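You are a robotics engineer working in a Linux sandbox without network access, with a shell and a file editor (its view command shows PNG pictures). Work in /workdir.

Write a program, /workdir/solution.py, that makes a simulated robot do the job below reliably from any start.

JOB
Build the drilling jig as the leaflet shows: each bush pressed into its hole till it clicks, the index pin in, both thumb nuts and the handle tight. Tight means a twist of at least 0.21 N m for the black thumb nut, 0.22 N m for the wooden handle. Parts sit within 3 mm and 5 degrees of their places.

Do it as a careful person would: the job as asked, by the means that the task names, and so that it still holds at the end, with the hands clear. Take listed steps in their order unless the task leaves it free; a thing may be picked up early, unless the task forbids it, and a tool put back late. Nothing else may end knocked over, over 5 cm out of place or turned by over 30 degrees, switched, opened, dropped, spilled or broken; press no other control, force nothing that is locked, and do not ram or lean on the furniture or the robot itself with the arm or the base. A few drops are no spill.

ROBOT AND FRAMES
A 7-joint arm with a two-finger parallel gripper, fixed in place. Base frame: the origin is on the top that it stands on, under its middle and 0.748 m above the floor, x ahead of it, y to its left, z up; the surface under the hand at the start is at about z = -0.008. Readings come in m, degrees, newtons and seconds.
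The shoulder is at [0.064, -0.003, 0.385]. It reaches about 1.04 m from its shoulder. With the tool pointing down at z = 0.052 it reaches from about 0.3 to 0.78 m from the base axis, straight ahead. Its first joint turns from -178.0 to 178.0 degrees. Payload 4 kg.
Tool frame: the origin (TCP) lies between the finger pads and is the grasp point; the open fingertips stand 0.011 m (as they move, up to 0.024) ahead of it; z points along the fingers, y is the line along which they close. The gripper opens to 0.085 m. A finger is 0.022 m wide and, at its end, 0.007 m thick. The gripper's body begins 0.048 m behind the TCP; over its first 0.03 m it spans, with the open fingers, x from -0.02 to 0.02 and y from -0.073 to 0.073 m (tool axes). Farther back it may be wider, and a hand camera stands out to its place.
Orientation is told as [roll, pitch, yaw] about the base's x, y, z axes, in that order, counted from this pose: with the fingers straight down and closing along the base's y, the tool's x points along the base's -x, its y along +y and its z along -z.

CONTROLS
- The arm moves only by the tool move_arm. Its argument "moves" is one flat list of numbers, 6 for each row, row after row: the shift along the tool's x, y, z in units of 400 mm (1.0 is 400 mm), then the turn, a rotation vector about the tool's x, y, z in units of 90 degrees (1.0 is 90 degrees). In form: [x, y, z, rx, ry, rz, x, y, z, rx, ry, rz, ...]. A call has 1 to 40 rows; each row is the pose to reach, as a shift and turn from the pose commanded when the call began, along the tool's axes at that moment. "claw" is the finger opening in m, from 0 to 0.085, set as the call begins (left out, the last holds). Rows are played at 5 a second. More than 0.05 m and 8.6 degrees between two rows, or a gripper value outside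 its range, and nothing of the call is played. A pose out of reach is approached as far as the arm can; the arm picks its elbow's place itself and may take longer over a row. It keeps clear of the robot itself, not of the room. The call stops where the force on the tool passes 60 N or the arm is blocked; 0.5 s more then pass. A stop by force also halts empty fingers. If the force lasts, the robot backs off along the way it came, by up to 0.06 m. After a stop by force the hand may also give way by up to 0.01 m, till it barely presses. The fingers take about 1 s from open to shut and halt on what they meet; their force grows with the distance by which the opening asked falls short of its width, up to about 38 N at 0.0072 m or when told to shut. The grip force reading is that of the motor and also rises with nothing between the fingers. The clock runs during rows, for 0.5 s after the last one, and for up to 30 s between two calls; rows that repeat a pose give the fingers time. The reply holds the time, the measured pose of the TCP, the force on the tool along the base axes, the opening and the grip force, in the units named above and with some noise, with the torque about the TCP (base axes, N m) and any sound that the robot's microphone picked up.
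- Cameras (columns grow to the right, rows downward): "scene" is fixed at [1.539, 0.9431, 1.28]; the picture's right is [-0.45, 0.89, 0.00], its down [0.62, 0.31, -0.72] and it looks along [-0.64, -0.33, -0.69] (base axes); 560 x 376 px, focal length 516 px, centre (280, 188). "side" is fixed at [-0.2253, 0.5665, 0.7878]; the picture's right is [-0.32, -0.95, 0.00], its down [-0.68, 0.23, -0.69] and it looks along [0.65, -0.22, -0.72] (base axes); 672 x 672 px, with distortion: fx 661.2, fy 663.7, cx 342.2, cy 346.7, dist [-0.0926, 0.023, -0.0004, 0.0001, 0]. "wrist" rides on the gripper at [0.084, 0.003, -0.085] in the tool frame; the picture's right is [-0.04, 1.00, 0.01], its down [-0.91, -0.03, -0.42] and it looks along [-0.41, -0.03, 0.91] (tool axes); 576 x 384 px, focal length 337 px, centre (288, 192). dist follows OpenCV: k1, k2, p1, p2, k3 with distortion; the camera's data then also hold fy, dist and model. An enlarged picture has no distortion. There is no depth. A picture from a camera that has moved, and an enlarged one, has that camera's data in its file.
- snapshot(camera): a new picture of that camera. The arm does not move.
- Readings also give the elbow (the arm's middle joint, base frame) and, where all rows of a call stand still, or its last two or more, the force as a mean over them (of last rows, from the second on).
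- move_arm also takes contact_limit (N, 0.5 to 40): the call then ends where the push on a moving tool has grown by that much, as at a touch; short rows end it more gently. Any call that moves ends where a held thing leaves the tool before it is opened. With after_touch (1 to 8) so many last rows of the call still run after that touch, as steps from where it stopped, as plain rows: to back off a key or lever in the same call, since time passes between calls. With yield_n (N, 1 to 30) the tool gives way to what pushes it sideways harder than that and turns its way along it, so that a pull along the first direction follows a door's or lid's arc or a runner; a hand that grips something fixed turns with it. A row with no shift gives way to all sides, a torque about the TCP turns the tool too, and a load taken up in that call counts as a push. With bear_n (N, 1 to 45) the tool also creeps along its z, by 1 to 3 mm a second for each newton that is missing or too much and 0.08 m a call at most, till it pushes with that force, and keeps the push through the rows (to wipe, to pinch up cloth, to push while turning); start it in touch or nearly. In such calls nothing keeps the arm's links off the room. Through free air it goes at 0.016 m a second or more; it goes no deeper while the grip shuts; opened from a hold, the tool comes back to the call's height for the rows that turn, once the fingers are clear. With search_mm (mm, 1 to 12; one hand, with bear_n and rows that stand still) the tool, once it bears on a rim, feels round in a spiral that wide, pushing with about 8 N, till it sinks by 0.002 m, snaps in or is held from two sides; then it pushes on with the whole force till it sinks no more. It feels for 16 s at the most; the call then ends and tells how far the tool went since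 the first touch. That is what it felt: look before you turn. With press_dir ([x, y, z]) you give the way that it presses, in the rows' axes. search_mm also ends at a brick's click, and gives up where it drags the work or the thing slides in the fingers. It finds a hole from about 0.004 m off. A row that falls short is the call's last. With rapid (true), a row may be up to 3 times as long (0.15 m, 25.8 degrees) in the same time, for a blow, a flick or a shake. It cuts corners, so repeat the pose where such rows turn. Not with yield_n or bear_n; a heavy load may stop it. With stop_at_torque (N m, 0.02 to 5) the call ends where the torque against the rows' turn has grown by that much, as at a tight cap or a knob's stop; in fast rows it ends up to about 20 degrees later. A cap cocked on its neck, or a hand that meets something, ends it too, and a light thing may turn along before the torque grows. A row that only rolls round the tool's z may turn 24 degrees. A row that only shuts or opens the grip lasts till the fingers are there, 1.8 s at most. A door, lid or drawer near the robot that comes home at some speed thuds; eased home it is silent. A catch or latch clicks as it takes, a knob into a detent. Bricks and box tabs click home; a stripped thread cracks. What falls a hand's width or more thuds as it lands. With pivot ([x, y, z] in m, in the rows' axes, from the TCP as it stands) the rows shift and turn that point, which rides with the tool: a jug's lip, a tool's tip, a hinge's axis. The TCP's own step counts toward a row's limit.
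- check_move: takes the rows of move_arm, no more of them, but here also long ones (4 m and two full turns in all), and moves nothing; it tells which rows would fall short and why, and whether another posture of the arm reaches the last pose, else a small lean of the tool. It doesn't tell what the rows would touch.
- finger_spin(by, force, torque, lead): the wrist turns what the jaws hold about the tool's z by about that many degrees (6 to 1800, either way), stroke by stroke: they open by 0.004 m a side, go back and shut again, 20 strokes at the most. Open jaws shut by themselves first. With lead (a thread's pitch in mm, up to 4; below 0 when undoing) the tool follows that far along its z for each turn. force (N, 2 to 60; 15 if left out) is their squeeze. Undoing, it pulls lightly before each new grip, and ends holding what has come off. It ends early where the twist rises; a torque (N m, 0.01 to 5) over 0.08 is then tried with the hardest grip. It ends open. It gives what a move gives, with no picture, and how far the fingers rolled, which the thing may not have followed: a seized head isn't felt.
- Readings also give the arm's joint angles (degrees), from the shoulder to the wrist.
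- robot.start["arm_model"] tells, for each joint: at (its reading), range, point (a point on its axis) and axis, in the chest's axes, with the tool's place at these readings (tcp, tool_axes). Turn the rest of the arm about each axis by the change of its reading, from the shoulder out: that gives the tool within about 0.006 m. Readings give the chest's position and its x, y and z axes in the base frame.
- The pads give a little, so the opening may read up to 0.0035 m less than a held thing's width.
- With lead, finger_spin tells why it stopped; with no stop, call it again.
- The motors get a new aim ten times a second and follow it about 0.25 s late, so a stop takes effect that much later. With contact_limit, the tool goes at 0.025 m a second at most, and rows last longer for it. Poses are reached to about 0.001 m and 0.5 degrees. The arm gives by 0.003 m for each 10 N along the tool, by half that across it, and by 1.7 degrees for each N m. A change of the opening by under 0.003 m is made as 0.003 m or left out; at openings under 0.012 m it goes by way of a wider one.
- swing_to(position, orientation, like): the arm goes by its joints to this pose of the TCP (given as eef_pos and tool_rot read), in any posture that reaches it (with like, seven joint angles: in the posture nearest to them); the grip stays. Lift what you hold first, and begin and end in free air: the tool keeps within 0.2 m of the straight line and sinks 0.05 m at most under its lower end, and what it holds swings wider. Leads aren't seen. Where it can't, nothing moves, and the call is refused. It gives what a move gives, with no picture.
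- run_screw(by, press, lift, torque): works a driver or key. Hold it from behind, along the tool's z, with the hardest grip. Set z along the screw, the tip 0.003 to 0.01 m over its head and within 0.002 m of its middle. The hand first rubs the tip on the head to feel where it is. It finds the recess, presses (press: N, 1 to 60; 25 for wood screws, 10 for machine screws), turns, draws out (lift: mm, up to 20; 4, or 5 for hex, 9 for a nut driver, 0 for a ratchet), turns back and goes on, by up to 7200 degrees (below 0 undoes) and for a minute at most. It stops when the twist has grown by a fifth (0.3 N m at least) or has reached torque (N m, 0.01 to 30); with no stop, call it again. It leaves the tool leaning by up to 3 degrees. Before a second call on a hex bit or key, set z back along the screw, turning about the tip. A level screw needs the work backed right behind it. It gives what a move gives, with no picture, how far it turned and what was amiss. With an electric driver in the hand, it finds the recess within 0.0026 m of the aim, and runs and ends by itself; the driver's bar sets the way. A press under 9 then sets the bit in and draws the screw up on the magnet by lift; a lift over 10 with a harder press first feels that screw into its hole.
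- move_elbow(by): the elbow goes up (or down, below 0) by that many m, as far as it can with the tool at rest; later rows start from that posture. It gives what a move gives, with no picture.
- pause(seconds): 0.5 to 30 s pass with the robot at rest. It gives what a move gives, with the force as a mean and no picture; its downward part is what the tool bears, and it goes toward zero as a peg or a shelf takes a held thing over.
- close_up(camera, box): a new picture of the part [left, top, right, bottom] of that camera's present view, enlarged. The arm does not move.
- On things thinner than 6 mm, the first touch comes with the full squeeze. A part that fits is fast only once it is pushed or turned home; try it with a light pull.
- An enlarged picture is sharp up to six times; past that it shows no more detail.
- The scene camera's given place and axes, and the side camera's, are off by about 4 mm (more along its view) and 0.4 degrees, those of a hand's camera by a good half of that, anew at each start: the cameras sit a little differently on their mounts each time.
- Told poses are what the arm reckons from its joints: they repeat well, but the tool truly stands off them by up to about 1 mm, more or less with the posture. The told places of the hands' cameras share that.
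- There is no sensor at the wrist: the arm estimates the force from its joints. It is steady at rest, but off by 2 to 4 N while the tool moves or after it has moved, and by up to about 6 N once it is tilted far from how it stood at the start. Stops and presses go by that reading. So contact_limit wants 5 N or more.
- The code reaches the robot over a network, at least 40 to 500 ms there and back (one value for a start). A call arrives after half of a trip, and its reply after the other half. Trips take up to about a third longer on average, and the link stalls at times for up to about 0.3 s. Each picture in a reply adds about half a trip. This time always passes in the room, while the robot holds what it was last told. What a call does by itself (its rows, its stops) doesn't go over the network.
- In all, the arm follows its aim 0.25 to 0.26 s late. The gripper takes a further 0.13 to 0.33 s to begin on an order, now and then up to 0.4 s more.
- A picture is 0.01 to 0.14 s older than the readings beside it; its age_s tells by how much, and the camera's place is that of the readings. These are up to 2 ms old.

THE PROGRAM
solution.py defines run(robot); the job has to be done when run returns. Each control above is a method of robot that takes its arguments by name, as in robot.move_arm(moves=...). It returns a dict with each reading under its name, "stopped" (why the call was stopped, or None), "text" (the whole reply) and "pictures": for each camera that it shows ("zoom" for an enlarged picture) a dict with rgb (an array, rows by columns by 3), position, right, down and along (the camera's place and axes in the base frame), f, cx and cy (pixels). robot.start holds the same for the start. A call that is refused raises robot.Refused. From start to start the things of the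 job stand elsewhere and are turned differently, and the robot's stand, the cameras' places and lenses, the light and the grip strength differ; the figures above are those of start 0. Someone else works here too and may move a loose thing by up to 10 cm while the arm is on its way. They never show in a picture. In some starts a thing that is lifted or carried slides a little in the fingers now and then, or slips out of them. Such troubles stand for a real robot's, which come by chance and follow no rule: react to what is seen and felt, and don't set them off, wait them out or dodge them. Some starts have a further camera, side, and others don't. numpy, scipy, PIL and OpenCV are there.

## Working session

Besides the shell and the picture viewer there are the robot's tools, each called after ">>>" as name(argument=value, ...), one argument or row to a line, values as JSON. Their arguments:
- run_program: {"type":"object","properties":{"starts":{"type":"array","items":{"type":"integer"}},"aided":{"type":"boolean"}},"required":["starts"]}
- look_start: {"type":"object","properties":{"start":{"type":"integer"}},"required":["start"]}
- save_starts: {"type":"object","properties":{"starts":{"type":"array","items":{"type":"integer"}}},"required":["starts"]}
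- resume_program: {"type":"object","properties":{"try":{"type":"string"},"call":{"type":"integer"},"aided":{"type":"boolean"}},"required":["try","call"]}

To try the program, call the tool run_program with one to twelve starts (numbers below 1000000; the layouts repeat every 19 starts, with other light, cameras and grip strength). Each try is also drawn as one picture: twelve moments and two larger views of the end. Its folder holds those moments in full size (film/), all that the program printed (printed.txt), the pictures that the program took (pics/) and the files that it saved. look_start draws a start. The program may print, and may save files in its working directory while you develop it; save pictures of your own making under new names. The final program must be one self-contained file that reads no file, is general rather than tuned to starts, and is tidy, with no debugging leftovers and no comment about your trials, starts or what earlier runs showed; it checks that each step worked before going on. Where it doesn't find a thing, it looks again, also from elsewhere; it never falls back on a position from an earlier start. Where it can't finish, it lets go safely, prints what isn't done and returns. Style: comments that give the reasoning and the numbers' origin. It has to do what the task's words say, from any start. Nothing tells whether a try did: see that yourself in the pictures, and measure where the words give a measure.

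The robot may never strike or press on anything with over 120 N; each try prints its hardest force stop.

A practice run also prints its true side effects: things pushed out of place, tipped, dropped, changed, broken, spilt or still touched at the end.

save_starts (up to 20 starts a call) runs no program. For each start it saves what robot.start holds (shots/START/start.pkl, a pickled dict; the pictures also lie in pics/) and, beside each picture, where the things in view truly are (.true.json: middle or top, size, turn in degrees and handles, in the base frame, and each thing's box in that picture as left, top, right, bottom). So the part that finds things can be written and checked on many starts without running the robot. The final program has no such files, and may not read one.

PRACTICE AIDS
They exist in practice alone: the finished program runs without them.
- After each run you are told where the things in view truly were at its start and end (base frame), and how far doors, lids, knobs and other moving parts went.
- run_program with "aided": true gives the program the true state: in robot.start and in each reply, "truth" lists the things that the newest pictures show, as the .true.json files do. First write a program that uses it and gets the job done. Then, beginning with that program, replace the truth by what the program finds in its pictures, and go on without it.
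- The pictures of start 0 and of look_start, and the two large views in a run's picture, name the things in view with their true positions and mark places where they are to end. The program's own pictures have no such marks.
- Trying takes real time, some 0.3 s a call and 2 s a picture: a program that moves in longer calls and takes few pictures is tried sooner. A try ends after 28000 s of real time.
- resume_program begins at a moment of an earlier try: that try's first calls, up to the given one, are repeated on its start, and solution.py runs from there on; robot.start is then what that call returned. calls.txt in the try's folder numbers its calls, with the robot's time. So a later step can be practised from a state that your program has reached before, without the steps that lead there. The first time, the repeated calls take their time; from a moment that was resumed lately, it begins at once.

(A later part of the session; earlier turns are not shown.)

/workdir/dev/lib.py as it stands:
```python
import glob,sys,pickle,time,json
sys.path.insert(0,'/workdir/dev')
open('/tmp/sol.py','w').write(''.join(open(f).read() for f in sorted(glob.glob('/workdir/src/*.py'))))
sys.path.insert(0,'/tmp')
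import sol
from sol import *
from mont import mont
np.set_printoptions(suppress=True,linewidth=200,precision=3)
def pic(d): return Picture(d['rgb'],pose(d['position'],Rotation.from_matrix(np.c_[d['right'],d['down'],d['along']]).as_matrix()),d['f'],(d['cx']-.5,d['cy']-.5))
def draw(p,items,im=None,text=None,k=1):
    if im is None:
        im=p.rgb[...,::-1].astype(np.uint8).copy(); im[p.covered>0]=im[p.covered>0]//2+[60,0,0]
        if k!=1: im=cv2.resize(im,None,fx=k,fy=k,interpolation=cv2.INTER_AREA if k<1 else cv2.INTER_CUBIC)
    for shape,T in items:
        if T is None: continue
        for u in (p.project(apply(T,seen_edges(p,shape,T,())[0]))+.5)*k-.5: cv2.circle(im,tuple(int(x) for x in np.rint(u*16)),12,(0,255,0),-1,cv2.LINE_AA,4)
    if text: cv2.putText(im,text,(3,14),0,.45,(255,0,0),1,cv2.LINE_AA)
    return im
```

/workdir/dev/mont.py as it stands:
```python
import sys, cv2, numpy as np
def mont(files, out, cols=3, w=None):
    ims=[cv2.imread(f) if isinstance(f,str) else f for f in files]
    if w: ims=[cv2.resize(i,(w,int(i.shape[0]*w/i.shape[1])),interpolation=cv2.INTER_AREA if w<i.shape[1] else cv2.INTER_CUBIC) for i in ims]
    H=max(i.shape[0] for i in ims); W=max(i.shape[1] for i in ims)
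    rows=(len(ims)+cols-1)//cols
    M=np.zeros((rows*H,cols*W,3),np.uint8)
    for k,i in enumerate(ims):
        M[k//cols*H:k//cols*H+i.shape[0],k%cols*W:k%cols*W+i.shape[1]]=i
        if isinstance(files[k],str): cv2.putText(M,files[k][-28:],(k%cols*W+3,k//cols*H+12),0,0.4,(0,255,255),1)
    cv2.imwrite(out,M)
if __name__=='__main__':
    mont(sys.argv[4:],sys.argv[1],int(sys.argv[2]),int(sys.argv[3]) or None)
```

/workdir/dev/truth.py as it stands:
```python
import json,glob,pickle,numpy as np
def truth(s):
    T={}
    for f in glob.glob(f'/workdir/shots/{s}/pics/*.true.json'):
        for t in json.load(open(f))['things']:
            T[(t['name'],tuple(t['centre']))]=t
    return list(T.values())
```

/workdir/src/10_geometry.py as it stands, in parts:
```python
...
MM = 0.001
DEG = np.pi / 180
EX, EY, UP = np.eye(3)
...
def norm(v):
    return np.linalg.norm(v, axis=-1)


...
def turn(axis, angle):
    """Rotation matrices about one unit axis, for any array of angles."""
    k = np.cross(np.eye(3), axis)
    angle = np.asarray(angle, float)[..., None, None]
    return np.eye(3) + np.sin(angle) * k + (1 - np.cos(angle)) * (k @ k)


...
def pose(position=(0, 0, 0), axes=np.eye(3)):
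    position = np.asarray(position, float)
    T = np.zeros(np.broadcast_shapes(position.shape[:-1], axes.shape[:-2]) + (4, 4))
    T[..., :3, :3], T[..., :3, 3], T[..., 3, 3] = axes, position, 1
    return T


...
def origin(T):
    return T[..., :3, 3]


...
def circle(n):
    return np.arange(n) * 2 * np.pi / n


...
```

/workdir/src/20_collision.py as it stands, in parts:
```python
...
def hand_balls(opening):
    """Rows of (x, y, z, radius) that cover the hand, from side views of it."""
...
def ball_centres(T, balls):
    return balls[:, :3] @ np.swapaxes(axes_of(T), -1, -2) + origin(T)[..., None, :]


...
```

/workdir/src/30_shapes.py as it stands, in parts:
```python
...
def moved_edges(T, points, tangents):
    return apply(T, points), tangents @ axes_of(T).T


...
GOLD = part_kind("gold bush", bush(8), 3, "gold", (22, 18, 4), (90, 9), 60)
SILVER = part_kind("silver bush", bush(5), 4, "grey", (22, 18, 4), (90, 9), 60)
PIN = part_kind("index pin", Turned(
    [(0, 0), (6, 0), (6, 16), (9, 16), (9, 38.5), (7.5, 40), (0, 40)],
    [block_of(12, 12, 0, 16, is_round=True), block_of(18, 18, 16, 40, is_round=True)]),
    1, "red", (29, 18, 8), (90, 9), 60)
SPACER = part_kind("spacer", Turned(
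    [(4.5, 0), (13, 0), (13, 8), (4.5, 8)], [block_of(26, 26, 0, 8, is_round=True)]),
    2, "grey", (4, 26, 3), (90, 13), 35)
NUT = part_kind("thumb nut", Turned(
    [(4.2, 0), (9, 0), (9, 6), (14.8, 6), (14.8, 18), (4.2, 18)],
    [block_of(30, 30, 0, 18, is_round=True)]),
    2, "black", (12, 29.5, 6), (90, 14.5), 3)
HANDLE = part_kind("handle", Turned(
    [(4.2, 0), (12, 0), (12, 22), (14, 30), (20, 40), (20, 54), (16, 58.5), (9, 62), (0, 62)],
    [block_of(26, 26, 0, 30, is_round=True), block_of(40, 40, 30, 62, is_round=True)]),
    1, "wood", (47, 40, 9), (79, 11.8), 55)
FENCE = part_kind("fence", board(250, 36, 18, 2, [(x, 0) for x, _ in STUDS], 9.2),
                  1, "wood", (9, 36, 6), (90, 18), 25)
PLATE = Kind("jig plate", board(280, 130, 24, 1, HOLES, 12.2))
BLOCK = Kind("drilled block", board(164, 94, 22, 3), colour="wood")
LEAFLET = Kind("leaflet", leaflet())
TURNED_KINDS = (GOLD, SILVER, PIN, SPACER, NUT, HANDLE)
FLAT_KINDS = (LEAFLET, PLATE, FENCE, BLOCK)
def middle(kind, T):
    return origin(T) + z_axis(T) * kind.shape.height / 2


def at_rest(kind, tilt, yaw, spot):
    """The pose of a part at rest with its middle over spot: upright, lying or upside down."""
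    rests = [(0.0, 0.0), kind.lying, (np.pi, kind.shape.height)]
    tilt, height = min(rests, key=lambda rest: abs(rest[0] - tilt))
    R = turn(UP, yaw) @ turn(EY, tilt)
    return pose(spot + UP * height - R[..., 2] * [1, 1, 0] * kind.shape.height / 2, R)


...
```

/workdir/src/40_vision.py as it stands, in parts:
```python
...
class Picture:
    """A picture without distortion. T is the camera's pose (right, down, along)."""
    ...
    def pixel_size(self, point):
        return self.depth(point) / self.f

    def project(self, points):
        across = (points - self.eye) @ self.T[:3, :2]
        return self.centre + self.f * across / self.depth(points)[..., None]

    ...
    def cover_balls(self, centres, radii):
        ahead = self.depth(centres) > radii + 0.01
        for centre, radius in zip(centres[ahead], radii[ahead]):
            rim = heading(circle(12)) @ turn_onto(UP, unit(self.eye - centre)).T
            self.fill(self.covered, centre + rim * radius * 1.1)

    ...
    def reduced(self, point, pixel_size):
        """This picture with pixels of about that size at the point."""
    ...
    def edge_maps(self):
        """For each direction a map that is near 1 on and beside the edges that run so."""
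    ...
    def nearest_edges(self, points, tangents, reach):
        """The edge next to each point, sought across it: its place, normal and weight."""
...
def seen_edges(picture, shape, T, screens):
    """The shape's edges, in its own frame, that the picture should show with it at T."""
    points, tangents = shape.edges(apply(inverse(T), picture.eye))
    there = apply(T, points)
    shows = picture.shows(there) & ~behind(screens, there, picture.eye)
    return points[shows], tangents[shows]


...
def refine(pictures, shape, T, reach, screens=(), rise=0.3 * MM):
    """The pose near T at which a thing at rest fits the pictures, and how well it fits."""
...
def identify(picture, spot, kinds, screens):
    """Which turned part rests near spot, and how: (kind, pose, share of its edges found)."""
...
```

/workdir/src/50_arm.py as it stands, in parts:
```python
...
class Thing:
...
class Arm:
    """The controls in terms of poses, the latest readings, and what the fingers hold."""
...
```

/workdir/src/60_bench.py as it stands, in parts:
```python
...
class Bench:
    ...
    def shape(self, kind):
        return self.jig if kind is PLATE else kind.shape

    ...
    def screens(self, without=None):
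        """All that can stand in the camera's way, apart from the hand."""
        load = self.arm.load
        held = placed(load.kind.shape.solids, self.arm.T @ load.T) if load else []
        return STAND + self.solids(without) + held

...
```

>>> run_program(
  starts=[0,18],
)

```text
start 0: the program ran to its end; ended at 286 s after 220 calls; force stops 0; side effects: none; picture: runs/010_start0/film.png
truly, at the start (base frame, m): jig plate middle [0.413, 0.254, 0.023], turned -176.0 degrees; red index pin middle [0.81, 0.407, 0.012], turned 61.0 degrees; beech fence middle [0.456, 0.151, 0.001], turned -179.0 degrees; aluminium spacer middle [0.075, 0.409, -0.004], turned 122.0 degrees; aluminium spacer middle [0.235, 0.529, -0.004], turned 118.0 degrees; gold drill bush middle [0.444, 0.36, 0.001], turned 60.0 degrees; gold drill bush middle [0.764, 0.163, 0.001], turned -34.0 degrees; silver drill bush middle [0.689, 0.133, 0.001], turned -140.0 degrees; silver drill bush middle [0.432, 0.437, 0.001], turned -28.0 degrees; silver drill bush middle [0.643, 0.203, 0.001], turned -73.0 degrees; silver drill bush middle [0.526, 0.361, 0.001], turned 78.0 degrees; gold drill bush middle [0.631, 0.385, 0.001], turned -17.0 degrees; black thumb nut middle [0.387, 0.377, 0.001], turned -173.0 degrees; black thumb nut middle [0.057, 0.355, 0.001], turned 72.0 degrees; wooden handle middle [0.193, 0.301, 0.01], turned 45.0 degrees; drilled block middle [0.692, 0.291, 0.003], turned 179.0 degrees
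truly, at the end (base frame, m): jig plate middle [0.413, 0.254, 0.023], turned -176.0 degrees; red index pin middle [0.81, 0.407, 0.012], turned 61.0 degrees; beech fence middle [0.456, 0.151, 0.001], turned -179.0 degrees; aluminium spacer middle [0.075, 0.409, -0.004], turned 122.0 degrees; aluminium spacer middle [0.235, 0.529, -0.004], turned 118.0 degrees; gold drill bush middle [0.444, 0.36, 0.001], turned 60.0 degrees; gold drill bush middle [0.764, 0.163, 0.001], turned -34.0 degrees; silver drill bush middle [0.689, 0.133, 0.001], turned -140.0 degrees; silver drill bush middle [0.432, 0.437, 0.001], turned -28.0 degrees; silver drill bush middle [0.643, 0.203, 0.001], turned -73.0 degrees; silver drill bush middle [0.526, 0.361, 0.001], turned 78.0 degrees; gold drill bush middle [0.631, 0.385, 0.001], turned -17.0 degrees; black thumb nut middle [0.387, 0.377, 0.001], turned -173.0 degrees; black thumb nut middle [0.057, 0.355, 0.001], turned 72.0 degrees; wooden handle middle [0.193, 0.301, 0.01], turned 45.0 degrees
1827
   leaflet [481.1  68.4 126.8] [481.1  68.4  -6.2] t0.0 y-178.9
   jig plate [413.1 254.8   4.2] [413.1 254.8  -7.8] t0.0 y-175.7
   fence [455.8 153.2   2.1] [455.8 153.2  -6.9] t0.0 y-179.4
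   drilled block [692.2 290.7   2.8] [692.2 290.7  -8.2] t0.0 y178.9
   gold bush [630.7 385.8   1.2] [644.1 381.7   1.2] t90.0 y163.0
   gold bush [444.  360.8   1.2] [450.9 373.    1.2] t90.0 y-119.8
   silver bush [526.1 361.6   1.2] [529.  375.3   1.2] t90.0 y-102.0
   thumb nut [386.8 377.5   1.2] [386.8 377.5  -7.8] t0.0 y-2.5
   silver bush [431.6 437.5   1.2] [444.  430.9   1.2] t90.0 y152.1
   spacer [234.  529.4  -3.8] [234.  529.4  -7.8] t0.0 y-0.0
   handle [192.6 301.6   9.8] [214.2 323.1   3.9] t79.0 y-135.1
   thumb nut [152.4  79.4   6.7] [151.4  88.4   6.7] t90.0 y-83.6
   thumb nut [ 56.2 355.1   1.2] [ 56.2 355.1  -7.8] t0.0 y-0.9
   spacer [ 74.8 409.4  -3.8] [ 74.8 409.4  -7.8] t0.0 y0.0
   thumb nut [-74.5 312.3   6.7] [-75.5 321.2   6.7] t90.0 y-83.6
   spacer [ 340.5 -147.8    5.2] [ 340.4 -151.8    5.2] t90.0 y89.0
   gold bush [763.4 164.    1.2] [775.  156.2   1.2] t90.0 y145.9
   index pin [810.5 409.1  12.2] [810.5 409.1  -7.8] t0.0 y-0.6
   spacer [  22.3 -156.6    5.2] [  20.4 -160.1    5.2] t90.0 y60.9
   spacer [  70.1 -218.     5.2] [  71.7 -214.3    5.2] t90.0 y-114.1
   spacer [ -72.4 -215.3    5.2] [ -73.4 -219.2    5.2] t90.0 y76.1
   spacer [-180.1 -188.5    5.3] [-179.1 -184.6    5.3] t90.0 y-104.9
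   thumb nut [-240.   -56.7    6.7] [-236.4  -48.5    6.7] t90.0 y-114.1
   spacer [ 528.9 -153.6    5.2] [ 528.2 -149.6    5.2] t90.0 y-79.6
   silver bush [642.6 203.3   1.2] [646.7 189.9   1.2] t90.0 y107.0
   spacer [-83.2 851.7   5.2] [-79.2 852.1   5.2] t90.0 y-173.9
   thumb nut [-87.  931.8   6.7] [-78.1 932.8   6.7] t90.0 y-173.8
   thumb nut [304.2 607.4   6.7] [308.8 615.2   6.7] t90.0 y-120.5
   spacer [ 612.1 -765.7    5.2] [ 615.7 -764.     5.2] t90.0 y-155.4
   thumb nut [ 709.9 -715.1    6.7] [ 702.7 -720.5    6.7] t90.0 y36.3
   thumb nut [ 651.2 -635.7    6.7] [ 643.9 -641.     6.7] t90.0 y36.6
   thumb nut [ 613.9 -615.     6.7] [ 606.4 -619.9    6.7] t90.0 y33.5
   thumb nut [ 572.1 -582.     6.7] [ 581.  -582.3    6.7] t90.0 y178.3
   thumb nut [606.9 687.6   6.7] [612.7 680.7   6.7] t90.0 y130.0
   thumb nut [ 792.9 -159.7    6.7] [ 791.5 -150.8    6.7] t90.0 y-81.1
   thumb nut [-213.8 -150.6    6.7] [-210.3 -142.3    6.7] t90.0 y-112.7
real 241.29770302772522 cpu 101.824894042 sim 271.9 calls 220 pics 172

start 18: the program ran to its end; ended at 255 s after 197 calls; force stops 0; side effects: none; picture: runs/010_start18/film.png
truly, at the start (base frame, m): jig plate middle [0.551, 0.151, 0.026], turned 43.0 degrees; red index pin middle [0.44, 0.029, 0.015], turned -148.0 degrees; beech fence middle [0.47, 0.253, 0.004], turned -144.0 degrees; aluminium spacer middle [0.575, -0.054, -0.001], turned -100.0 degrees; aluminium spacer middle [0.66, 0.467, -0.001], turned 19.0 degrees; gold drill bush middle [0.51, -0.017, 0.004], turned -110.0 degrees; gold drill bush middle [0.678, 0.11, 0.004], turned -172.0 degrees; silver drill bush middle [0.399, -0.21, 0.004], turned -138.0 degrees; silver drill bush middle [0.529, -0.131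, 0.004], turned 148.0 degrees; silver drill bush middle [0.596, -0.185, 0.004], turned 171.0 degrees; silver drill bush middle [0.239, -0.052, 0.004], turned 73.0 degrees; gold drill bush middle [0.309, 0.088, 0.004], turned -11.0 degrees; black thumb nut middle [0.666, 0.278, 0.004], turned 134.0 degrees; black thumb nut middle [0.706, 0.412, 0.004], turned -22.0 degrees; wooden handle middle [0.74, 0.326, 0.013], turned 17.0 degrees; leaflet middle [0.376, 0.362, 0.128], turned 41.0 degrees
truly, at the end (base frame, m): jig plate middle [0.551, 0.151, 0.026], turned 43.0 degrees; red index pin middle [0.44, 0.029, 0.015], turned -148.0 degrees; beech fence middle [0.47, 0.253, 0.004], turned -144.0 degrees; aluminium spacer middle [0.575, -0.054, -0.001], turned -100.0 degrees; aluminium spacer middle [0.66, 0.467, -0.001], turned 19.0 degrees; gold drill bush middle [0.51, -0.017, 0.004], turned -110.0 degrees; gold drill bush middle [0.678, 0.11, 0.004], turned -172.0 degrees; silver drill bush middle [0.399, -0.21, 0.004], turned -138.0 degrees; silver drill bush middle [0.529, -0.131, 0.004], turned 148.0 degrees; silver drill bush middle [0.596, -0.185, 0.004], turned 171.0 degrees; silver drill bush middle [0.239, -0.052, 0.004], turned 73.0 degrees; gold drill bush middle [0.309, 0.088, 0.004], turned -11.0 degrees; black thumb nut middle [0.666, 0.278, 0.004], turned 134.0 degrees; black thumb nut middle [0.706, 0.412, 0.004], turned -22.0 degrees; wooden handle middle [0.74, 0.326, 0.013], turned 17.0 degrees
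.6 151.7   6.4] [551.6 151.7  -5.6] t0.0 y43.0
   fence [469.8 255.3   2.6] [469.8 255.3  -6.4] t0.0 y36.1
   handle [737.5 326.5  12.2] [766.6 335.4   6.3] t79.0 y-163.1
   gold bush [309.5  89.3   3.3] [323.2  86.6   3.3] t90.0 y168.8
   thumb nut [705.9 413.7   3.4] [705.9 413.7  -5.6] t0.0 y-2.7
   thumb nut [666.  279.5   3.4] [666.  279.5  -5.6] t0.0 y-3.9
   spacer [660.6 468.4  -1.6] [660.6 468.4  -5.6] t0.0 y-0.0
   thumb nut [627.5 497.2   8.9] [618.5 498.2   8.9] t90.0 y-6.0
   silver bush [239.1 -50.5   3.4] [243.3 -37.1   3.4] t90.0 y-107.3
   thumb nut [237.  105.    8.9] [228.6 108.2   8.9] t90.0 y-20.8
   drilled block [354.5 -84.5  38.7] [350.2 -94.7  38.7] t90.0 y67.1
   gold bush [510.8 -16.2   3.4] [505.9 -29.3   3.4] t90.0 y69.5
   gold bush [678.3 111.2   3.4] [664.4 109.2   3.4] t90.0 y8.0
   silver bush [ 399.4 -209.1    3.4] [ 389.  -218.5    3.4] t90.0 y42.2
   spacer [ 528.9 -130.8    7.4] [ 527.  -134.3    7.4] t90.0 y61.9
   spacer [ 598.3 -183.2    7.4] [ 599.1 -179.3    7.4] t90.0 y-101.2
   index pin [440.1  29.7  14.4] [440.1  29.7  -5.6] t0.0 y-0.7
   spacer [575.6 -52.8  -1.6] [575.6 -52.8  -5.6] t0.0 y-1.2
   spacer [668.5 143.3   7.4] [664.5 143.5   7.4] t90.0 y-3.6
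   thumb nut [302.1  11.    8.9] [297.2   3.5   8.9] t90.0 y56.6
   silver bush [636.5 134.6   3.4] [629.5 146.7   3.4] t90.0 y-60.3
   thumb nut [913.7 130.4   8.9] [918.5 137.9   8.9] t90.0 y-122.9
   spacer [596.2 788.9   7.4] [594.3 792.4   7.4] t90.0 y-61.0
   spacer [552.2 749.9   7.4] [550.3 753.5   7.4] t90.0 y-61.9
   spacer [ 37.8 233.    7.4] [ 40.6 230.1   7.4] t90.0 y133.4
   thumb nut [473.5  -2.2   8.9] [466.2   3.1   8.9] t90.0 y-36.1
   spacer [413.9  47.7   7.4] [417.5  46.1   7.4] t90.0 y155.9
   thumb nut [-241.1  210.3    8.9] [-246.7  217.3    8.9] t90.0 y-51.1
   spacer [-338.   719.1    7.4] [-336.3  722.7    7.4] t90.0 y-114.5
   spacer [113.3 305.4   7.4] [115.9 302.4   7.4] t90.0 y129.7
   thumb nut [ 582.7 -585.1    8.9] [ 587.9 -577.8    8.9] t90.0 y-125.8
   thumb nut [628.6 -63.6   8.9] [634.3 -70.6   8.9] t90.0 y129.3
   thumb nut [-214.2  810.     8.9] [-210.6  818.3    8.9] t90.0 y-113.5
   spacer [ -55.9 -228.5    7.4] [ -58.3 -231.6    7.4] t90.0 y52.2
   spacer [-233.   -34.8    7.4] [-233.2  -30.8    7.4] t90.0 y-87.9
   thumb nut [-38.1 379.6   8.9] [-45.6 384.5   8.9] t90.0 y-33.3
   thumb nut [-159.4  323.7    8.9] [-151.   320.5    8.9] t90.0 y159.0
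real 208.593026638031 cpu 83.157815931 sim 243.3 calls 197 pics 141
```

```bash
cd /workdir && ls runs/010_start0 && du -sh runs/010_start0 && grep -v identify runs/010_start18/printed.txt | head -50 | cut -c1-200; grep "camera error" runs/010*/printed.txt
cat >> dev/lib.py <<'E'
import os
from truth import truth
NAMES={'jig':PLATE,'red':PIN,'bee':FENCE,'alu':SPACER,'gol':GOLD,'sil':SILVER,'bla':NUT,'woo':HANDLE,'dri':BLOCK,'lea':LEAFLET}
KIND={k.name:k for k in NAMES.values()}
def layout(s):
    """true things of a start's layout, and the table height"""
    s%=19; T={}
    for d in os.listdir('/workdir/shots'):
        if int(d)%19==s:
            for t in truth(int(d)): T[(t['name'],tuple(np.round(t['centre'][:2],2)) if t['name'][:3] not in('dri','lea','jig','bee') else 0)]=t
    table=[t for t in T.values() if t['name'][:3]=='jig'][0]['foot_top_z'][0]; out=[]
    for t in T.values():
        k=NAMES[t['name'][:3]]; spot=np.r_[t['centre'][:2],table]; yaw=t['yaw']*DEG
        if k is LEAFLET: P=pose(spot,turn(UP,yaw))@pose((0,-.0965,0))
        elif k is BLOCK and t['tilt']==90: P=pose(spot,turn(UP,yaw+np.pi/2))@BLOCK.shape.sides[2][0]
        elif k in FLAT_KINDS: P=pose(spot,turn(UP,yaw))
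        else: P=at_rest(k,t['tilt']*DEG,yaw+np.pi,spot)
        if not any(o.kind is k and norm(origin(o.T)-origin(P))<.01 for o in out): out.append(Thing(k,P))
    return out,table
def load(run): return pickle.load(open(f'/workdir/runs/{run}/log.pkl','rb'))
def lpic(d):
    p=Picture(cv2.imdecode(d['jpg'],1),d['T'],d['f'],d['centre']); b=hand_balls(max(d['width'],0)); p.cover_balls(ball_centres(d['tool'],b),b[:,3]); return p
class FakeArm:
    load=None; q=np.array([0,30,0,90,0,60,0])*DEG; width=.085
    balls=Arm.balls
def bench_of(things,table):
    b=Bench(FakeArm()); b.things=[t if isinstance(t,Thing) else Thing(KIND[t[0]],t[1]) for t in things]; b.table=table; return b
E
cat > dev/ev_ident.py <<'E'
import sys; sys.path.insert(0,'/workdir/dev')
from lib import *
ims=[]
for run in sys.argv[1:]:
    L=load(run); true,table=layout(int(run.split('start')[1]))
    for i,d in enumerate(L['pics']):
        if d['who']!='note_part': continue
        p=lpic(d); spot=d['point']-UP*12*MM
        b=bench_of([t for t in d['things'] if KIND[t[0]] in FLAT_KINDS],d['table'])
        kind,T,share=identify(p,spot,TURNED_KINDS,b.screens())
        near=min([t for t in true if t.kind in TURNED_KINDS],key=lambda t:norm((middle(t.kind,t.T)-spot)[:2]))
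        off=norm((middle(near.kind,near.T)-spot)[:2])
        ok=kind is near.kind and norm(origin(T)-origin(near.T))<4*MM
        if (share>.7 and not ok) or (off<.02 and not(ok and share>.7)):
            ims.append(draw(p,[(kind.shape,T)] if kind else [],text=f'{i} {kind and kind.name} {share:.2f} off{off*1e3:.0f} g{p.grain:.1f}',k=.5))
mont(ims[:42],'view/a.png',7)
E
python dev/ev_ident.py 010_start18 010_start0
```

```text
calls.txt
film
film.png
log.pkl
pics
printed.txt
solution.py
115M	runs/010_start0
    2.4 #3    view([400.6 366.    0. ], 0.56, (10, 0, 20))
    4.5 #5    find_flat(pic0, leaflet, Flat, 0, arr(70, 2, 2), -) = ([440.7 294.7  -2.5] t0.0 y41.0, 0.9052, 1) [0.6s]
    4.5 #5    find_flat(pic0, jig plate, Assembly, 0, arr(70, 2, 2), -) = ([554.3 155.3  -9.9] t0.0 y43.1, 0.8106, 0.9472) [0.7s]
    4.5 #5    find_flat(pic0, fence, Flat, 0, arr(70, 2, 2), -) = ([458.6 322.7  18.1] t90.0 y130.6, 0.9538, 0.2454) [0.5s]
    4.5 #5    find_flat(pic0, drilled block, Flat, 0, arr(70, 2, 2), -) = ([355.4 -90.1  37.3] t90.0 y67.2, 0.9928, 0.7101) [0.4s]
    4.5 #5    view([223.5 175.7   0. ], 0.56, (10, 0, 20))
    9.8 #7    view([120.4 496.3   0. ], 0.56, (10, 0, 20))
   13.5 #9    view([550.7  95.9   0. ], 0.56, (10, 0, 20))
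   19.0 #12   find_flat(pic3, jig plate, Assembly, 0, arr(70, 2, 2), -) = ([555.7 150.8  -9.4] t0.0 y43.1, 0.9179, 0.9939) [0.6s]
   19.0 #12   find_flat(pic3, fence, Flat, 0, arr(70, 2, 2), -) = ([475.1 253.3  -5.4] t0.0 y36.3, 0.9643, 0.7323) [0.5s]
   19.0 #12   calibrate()
   29.9 #15       . move_arm {'contact_limit': 6.0} [556.1 151.1  42.5] F [-1.1, -1.5, 0.1] Tz 0.05 w 0.0 stopped in row 17: the force on the tool changed by as much as was ask 
   33.0 #17    view([555.7 150.8  14.6], 0.27, (35, 25, 15), [2323.1 1923.1 2723.1], <jig plate [555.7 150.8  -5.6] t0.0 y43.1>)
   39.8 #20    view([555.7 150.8  14.6], 0.27, (-5, 5, 15), [3893.9 3493.9 4293.9], <jig plate [555.7 150.8  -5.6] t0.0 y43.1>)
   45.5 #23    view([555.7 150.8  14.6], 0.27, (35, 25, 15), [5464.7 5064.7 5864.7], <jig plate [555.7 150.8  -5.6] t0.0 y43.1>)
   52.0 #26    view([555.7 150.8  14.6], 0.27, (-5, 5, 15), [7035.5 6635.5 7435.5], <jig plate [555.7 150.8  -5.6] t0.0 y43.1>)
   66.1 #31   read_leaflet()
   66.1 #31    view([438.1 358.7  88.1], 0.42, (35, 25, 15, 5), [ 79.  97. 114. 131. 148. 165. 183.], <leaflet [440.7 294.7  -2.5] t0.0 y41.0>)
   70.0 #34   = (index pin, gold bush, gold bush, silver bush, silver bush, silver bush, silver bush, gold bush) [0.1s]
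   70.0 #34   view([500.9 235.7  -5.6], 0.42, (20, 30, 10, -15))
   72.1 #36   find_flat(pic10, fence, Flat, -0.005587, arr(70, 2, 2), -) = ([469.8 255.3  -6.4] t0.0 y36.1, 0.9997, 1) [0.8s]
   72.1 #45   view([271.7 113.2  -5.6], 0.42, (20, 30, 10, -15))
   83.0 #49   view([278.2 449.9  -5.6], 0.42, (20, 30, 10, -15))
   88.1 #56   view([555.3 -68.5  -5.6], 0.42, (20, 30, 10, -15))
   97.4 #59   find_flat(pic29, drilled block, Flat, -0.005587, arr(70, 2, 2), -) = ([350.2 -94.7  38.7] t90.0 y67.1, 0.8931, 0.7203) [0.5s]
   97.4 #72   view([739.  363.   -5.6], 0.42, (20, 30, 10, -15))
  121.0 #85   view([829.3  32.5  -5.6], 0.42, (20, 30, 10, -15))
  128.7 #93   view([514.3 621.7  -5.6], 0.42, (20, 30, 10, -15))
  138.9 #105  view([ 17.8 236.3  -5.6], 0.42, (20, 30, 10, -15))
  156.6 #112  view([ 233.  -166.3   -5.6], 0.42, (20, 30, 10, -15))
  168.1 #122  view([-27.9 492.2  -5.6], 0.42, (20, 30, 10, -15))
  181.6 #142  view([ 420.5 -346.5   -5.6], 0.42, (20, 30, 10, -15))
  201.3 #153  view([199.5 757.3  -5.6], 0.42, (20, 30, 10, -15))
  213.4 #162  view([ 767.2 -304.5   -5.6], 0.42, (20, 30, 10, -15))
  223.9 #177  view([-177.7   32.9   -5.6], 0.42, (20, 30, 10, -15))
camera error [-1.75 -0.92 -3.84] [-0.11 -0.18  0.08] table -5.586783427805716
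   leaflet [440.2 290.2 130.1] [440.2 290.2  -2.9] t0.0 y41.0
   jig plate [551.6 151.7   6.4] [551.6 151.7  -5.6] t0.0 y43.0
   fence [469.8 255.3   2.6] [469.8 255.3  -6.4] t0.0 y36.1
   handle [737.5 326.5  12.2] [766.6 335.4   6.3] t79.0 y-163.1
   gold bush [309.5  89.3   3.3] [323.2  86.6   3.3] t90.0 y168.8
   thumb nut [705.9 413.7   3.4] [705.9 413.7  -5.6] t0.0 y-2.7
   thumb nut [666.  279.5   3.4] [666.  279.5  -5.6] t0.0 y-3.9
   spacer [660.6 468.4  -1.6] [660.6 468.4  -5.6] t0.0 y-0.0
   thumb nut [627.5 497.2   8.9] [618.5 498.2   8.9] t90.0 y-6.0
   silver bush [239.1 -50.5   3.4] [243.3 -37.1   3.4] t90.0 y-107.3
   thumb nut [237.  105.    8.9] [228.6 108.2   8.9] t90.0 y-20.8
   drilled block [354.5 -84.5  38.7] [350.2 -94.7  38.7] t90.0 y67.1
   gold bush [510.8 -16.2   3.4] [505.9 -29.3   3.4] t90.0 y69.5
   gold bush [678.3 111.2   3.4] [664.4 109.2   3.4] t90.0 y8.0
runs/010_start0/printed.txt:camera error [-0.62 -0.01 -2.75] [ 0.13 -0.02 -0.2 ] table -7.774602812901827
runs/010_start18/printed.txt:camera error [-1.75 -0.92 -3.84] [-0.11 -0.18  0.08] table -5.586783427805716
```

View /workdir/view/a.png

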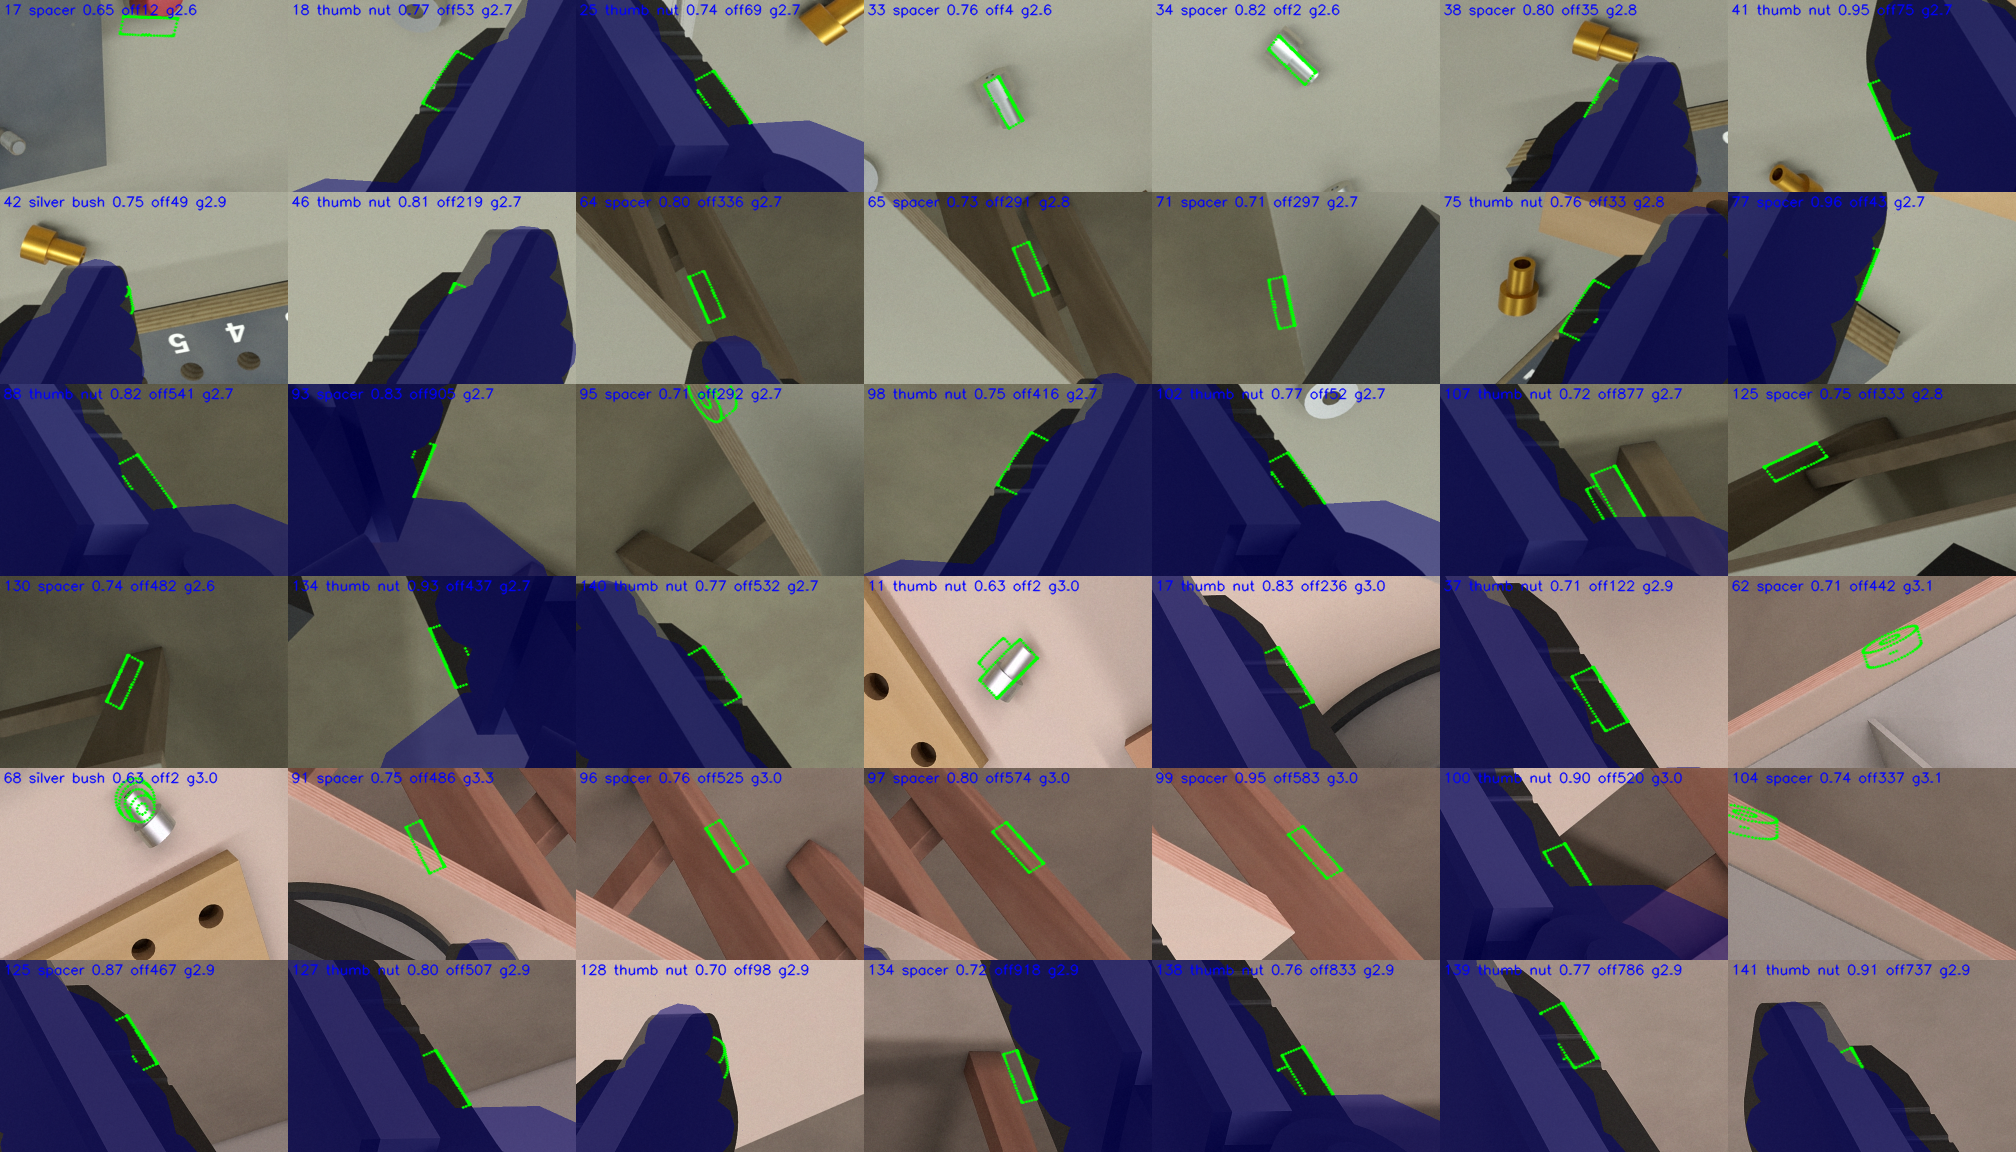

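```bash
cd /workdir && cat > /tmp/a.py <<'E'
import sys; sys.path.insert(0,'/workdir/dev')
from lib import *
ims=[];ims2=[];ims3=[]
for run,idx in (('010_start18',(33,34)),('010_start0',(11,68))):
    L=load(run); true,table=layout(int(run.split('start')[1]))
    for i in idx:
        d=L['pics'][i]; p=lpic(d); spot=d['point']-UP*12*MM
        near=min([t for t in true if t.kind in TURNED_KINDS],key=lambda t:norm((middle(t.kind,t.T)-spot)[:2]))
        T,share=refine([p],near.kind.shape,near.T,1.6*MM); print(share,p.pixel_size(spot))
        u,v=p.project(middle(near.kind,T)).astype(int).clip(100)
        crop=lambda im:cv2.resize(im[v-100:v+100,u-100:u+100],(400,400),interpolation=cv2.INTER_CUBIC)
        ims.append(crop(draw(p,[]))); 
        pts,tg=moved_edges(T,*seen_edges(p,near.kind.shape,T,())); uv,n,w=p.nearest_edges(pts,tg,.8*MM)
        im=ims[-1].copy()
        for a,b,c in zip(p.project(pts),uv,w):
            f=lambda x:tuple(int(k) for k in np.rint((x-[u-100,v-100]+.5)*2-.5))
            cv2.circle(im,f(a),1,(255,0,0),-1); cv2.circle(im,f(b),2,(0,int(255*c),int(255*(1-c))),-1)
        ims2.append(im)
        sm=p.reduced(spot,.6*MM); e=cv2.resize((sm.edge_maps().max(0)*255).astype(np.uint8),tuple(p.size)); ims3.append(crop(np.dstack([e]*3)))
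mont(ims+ims2+ims3,'view/a.png',4)
L=load('010_start0');L2=load('010_start18')
mont([draw(lpic(l['pics'][i]),[]) for l,i in((L,1),(L2,2))],'view/b.png',2,800)
E
python /tmp/a.py
```

```text
0.8286795616149902 0.0002674961259748424
0.6205466389656067 0.0002683449316737153
0.9461777210235596 0.00026964860696054204
0.9646710157394409 0.00026846015506658846
```

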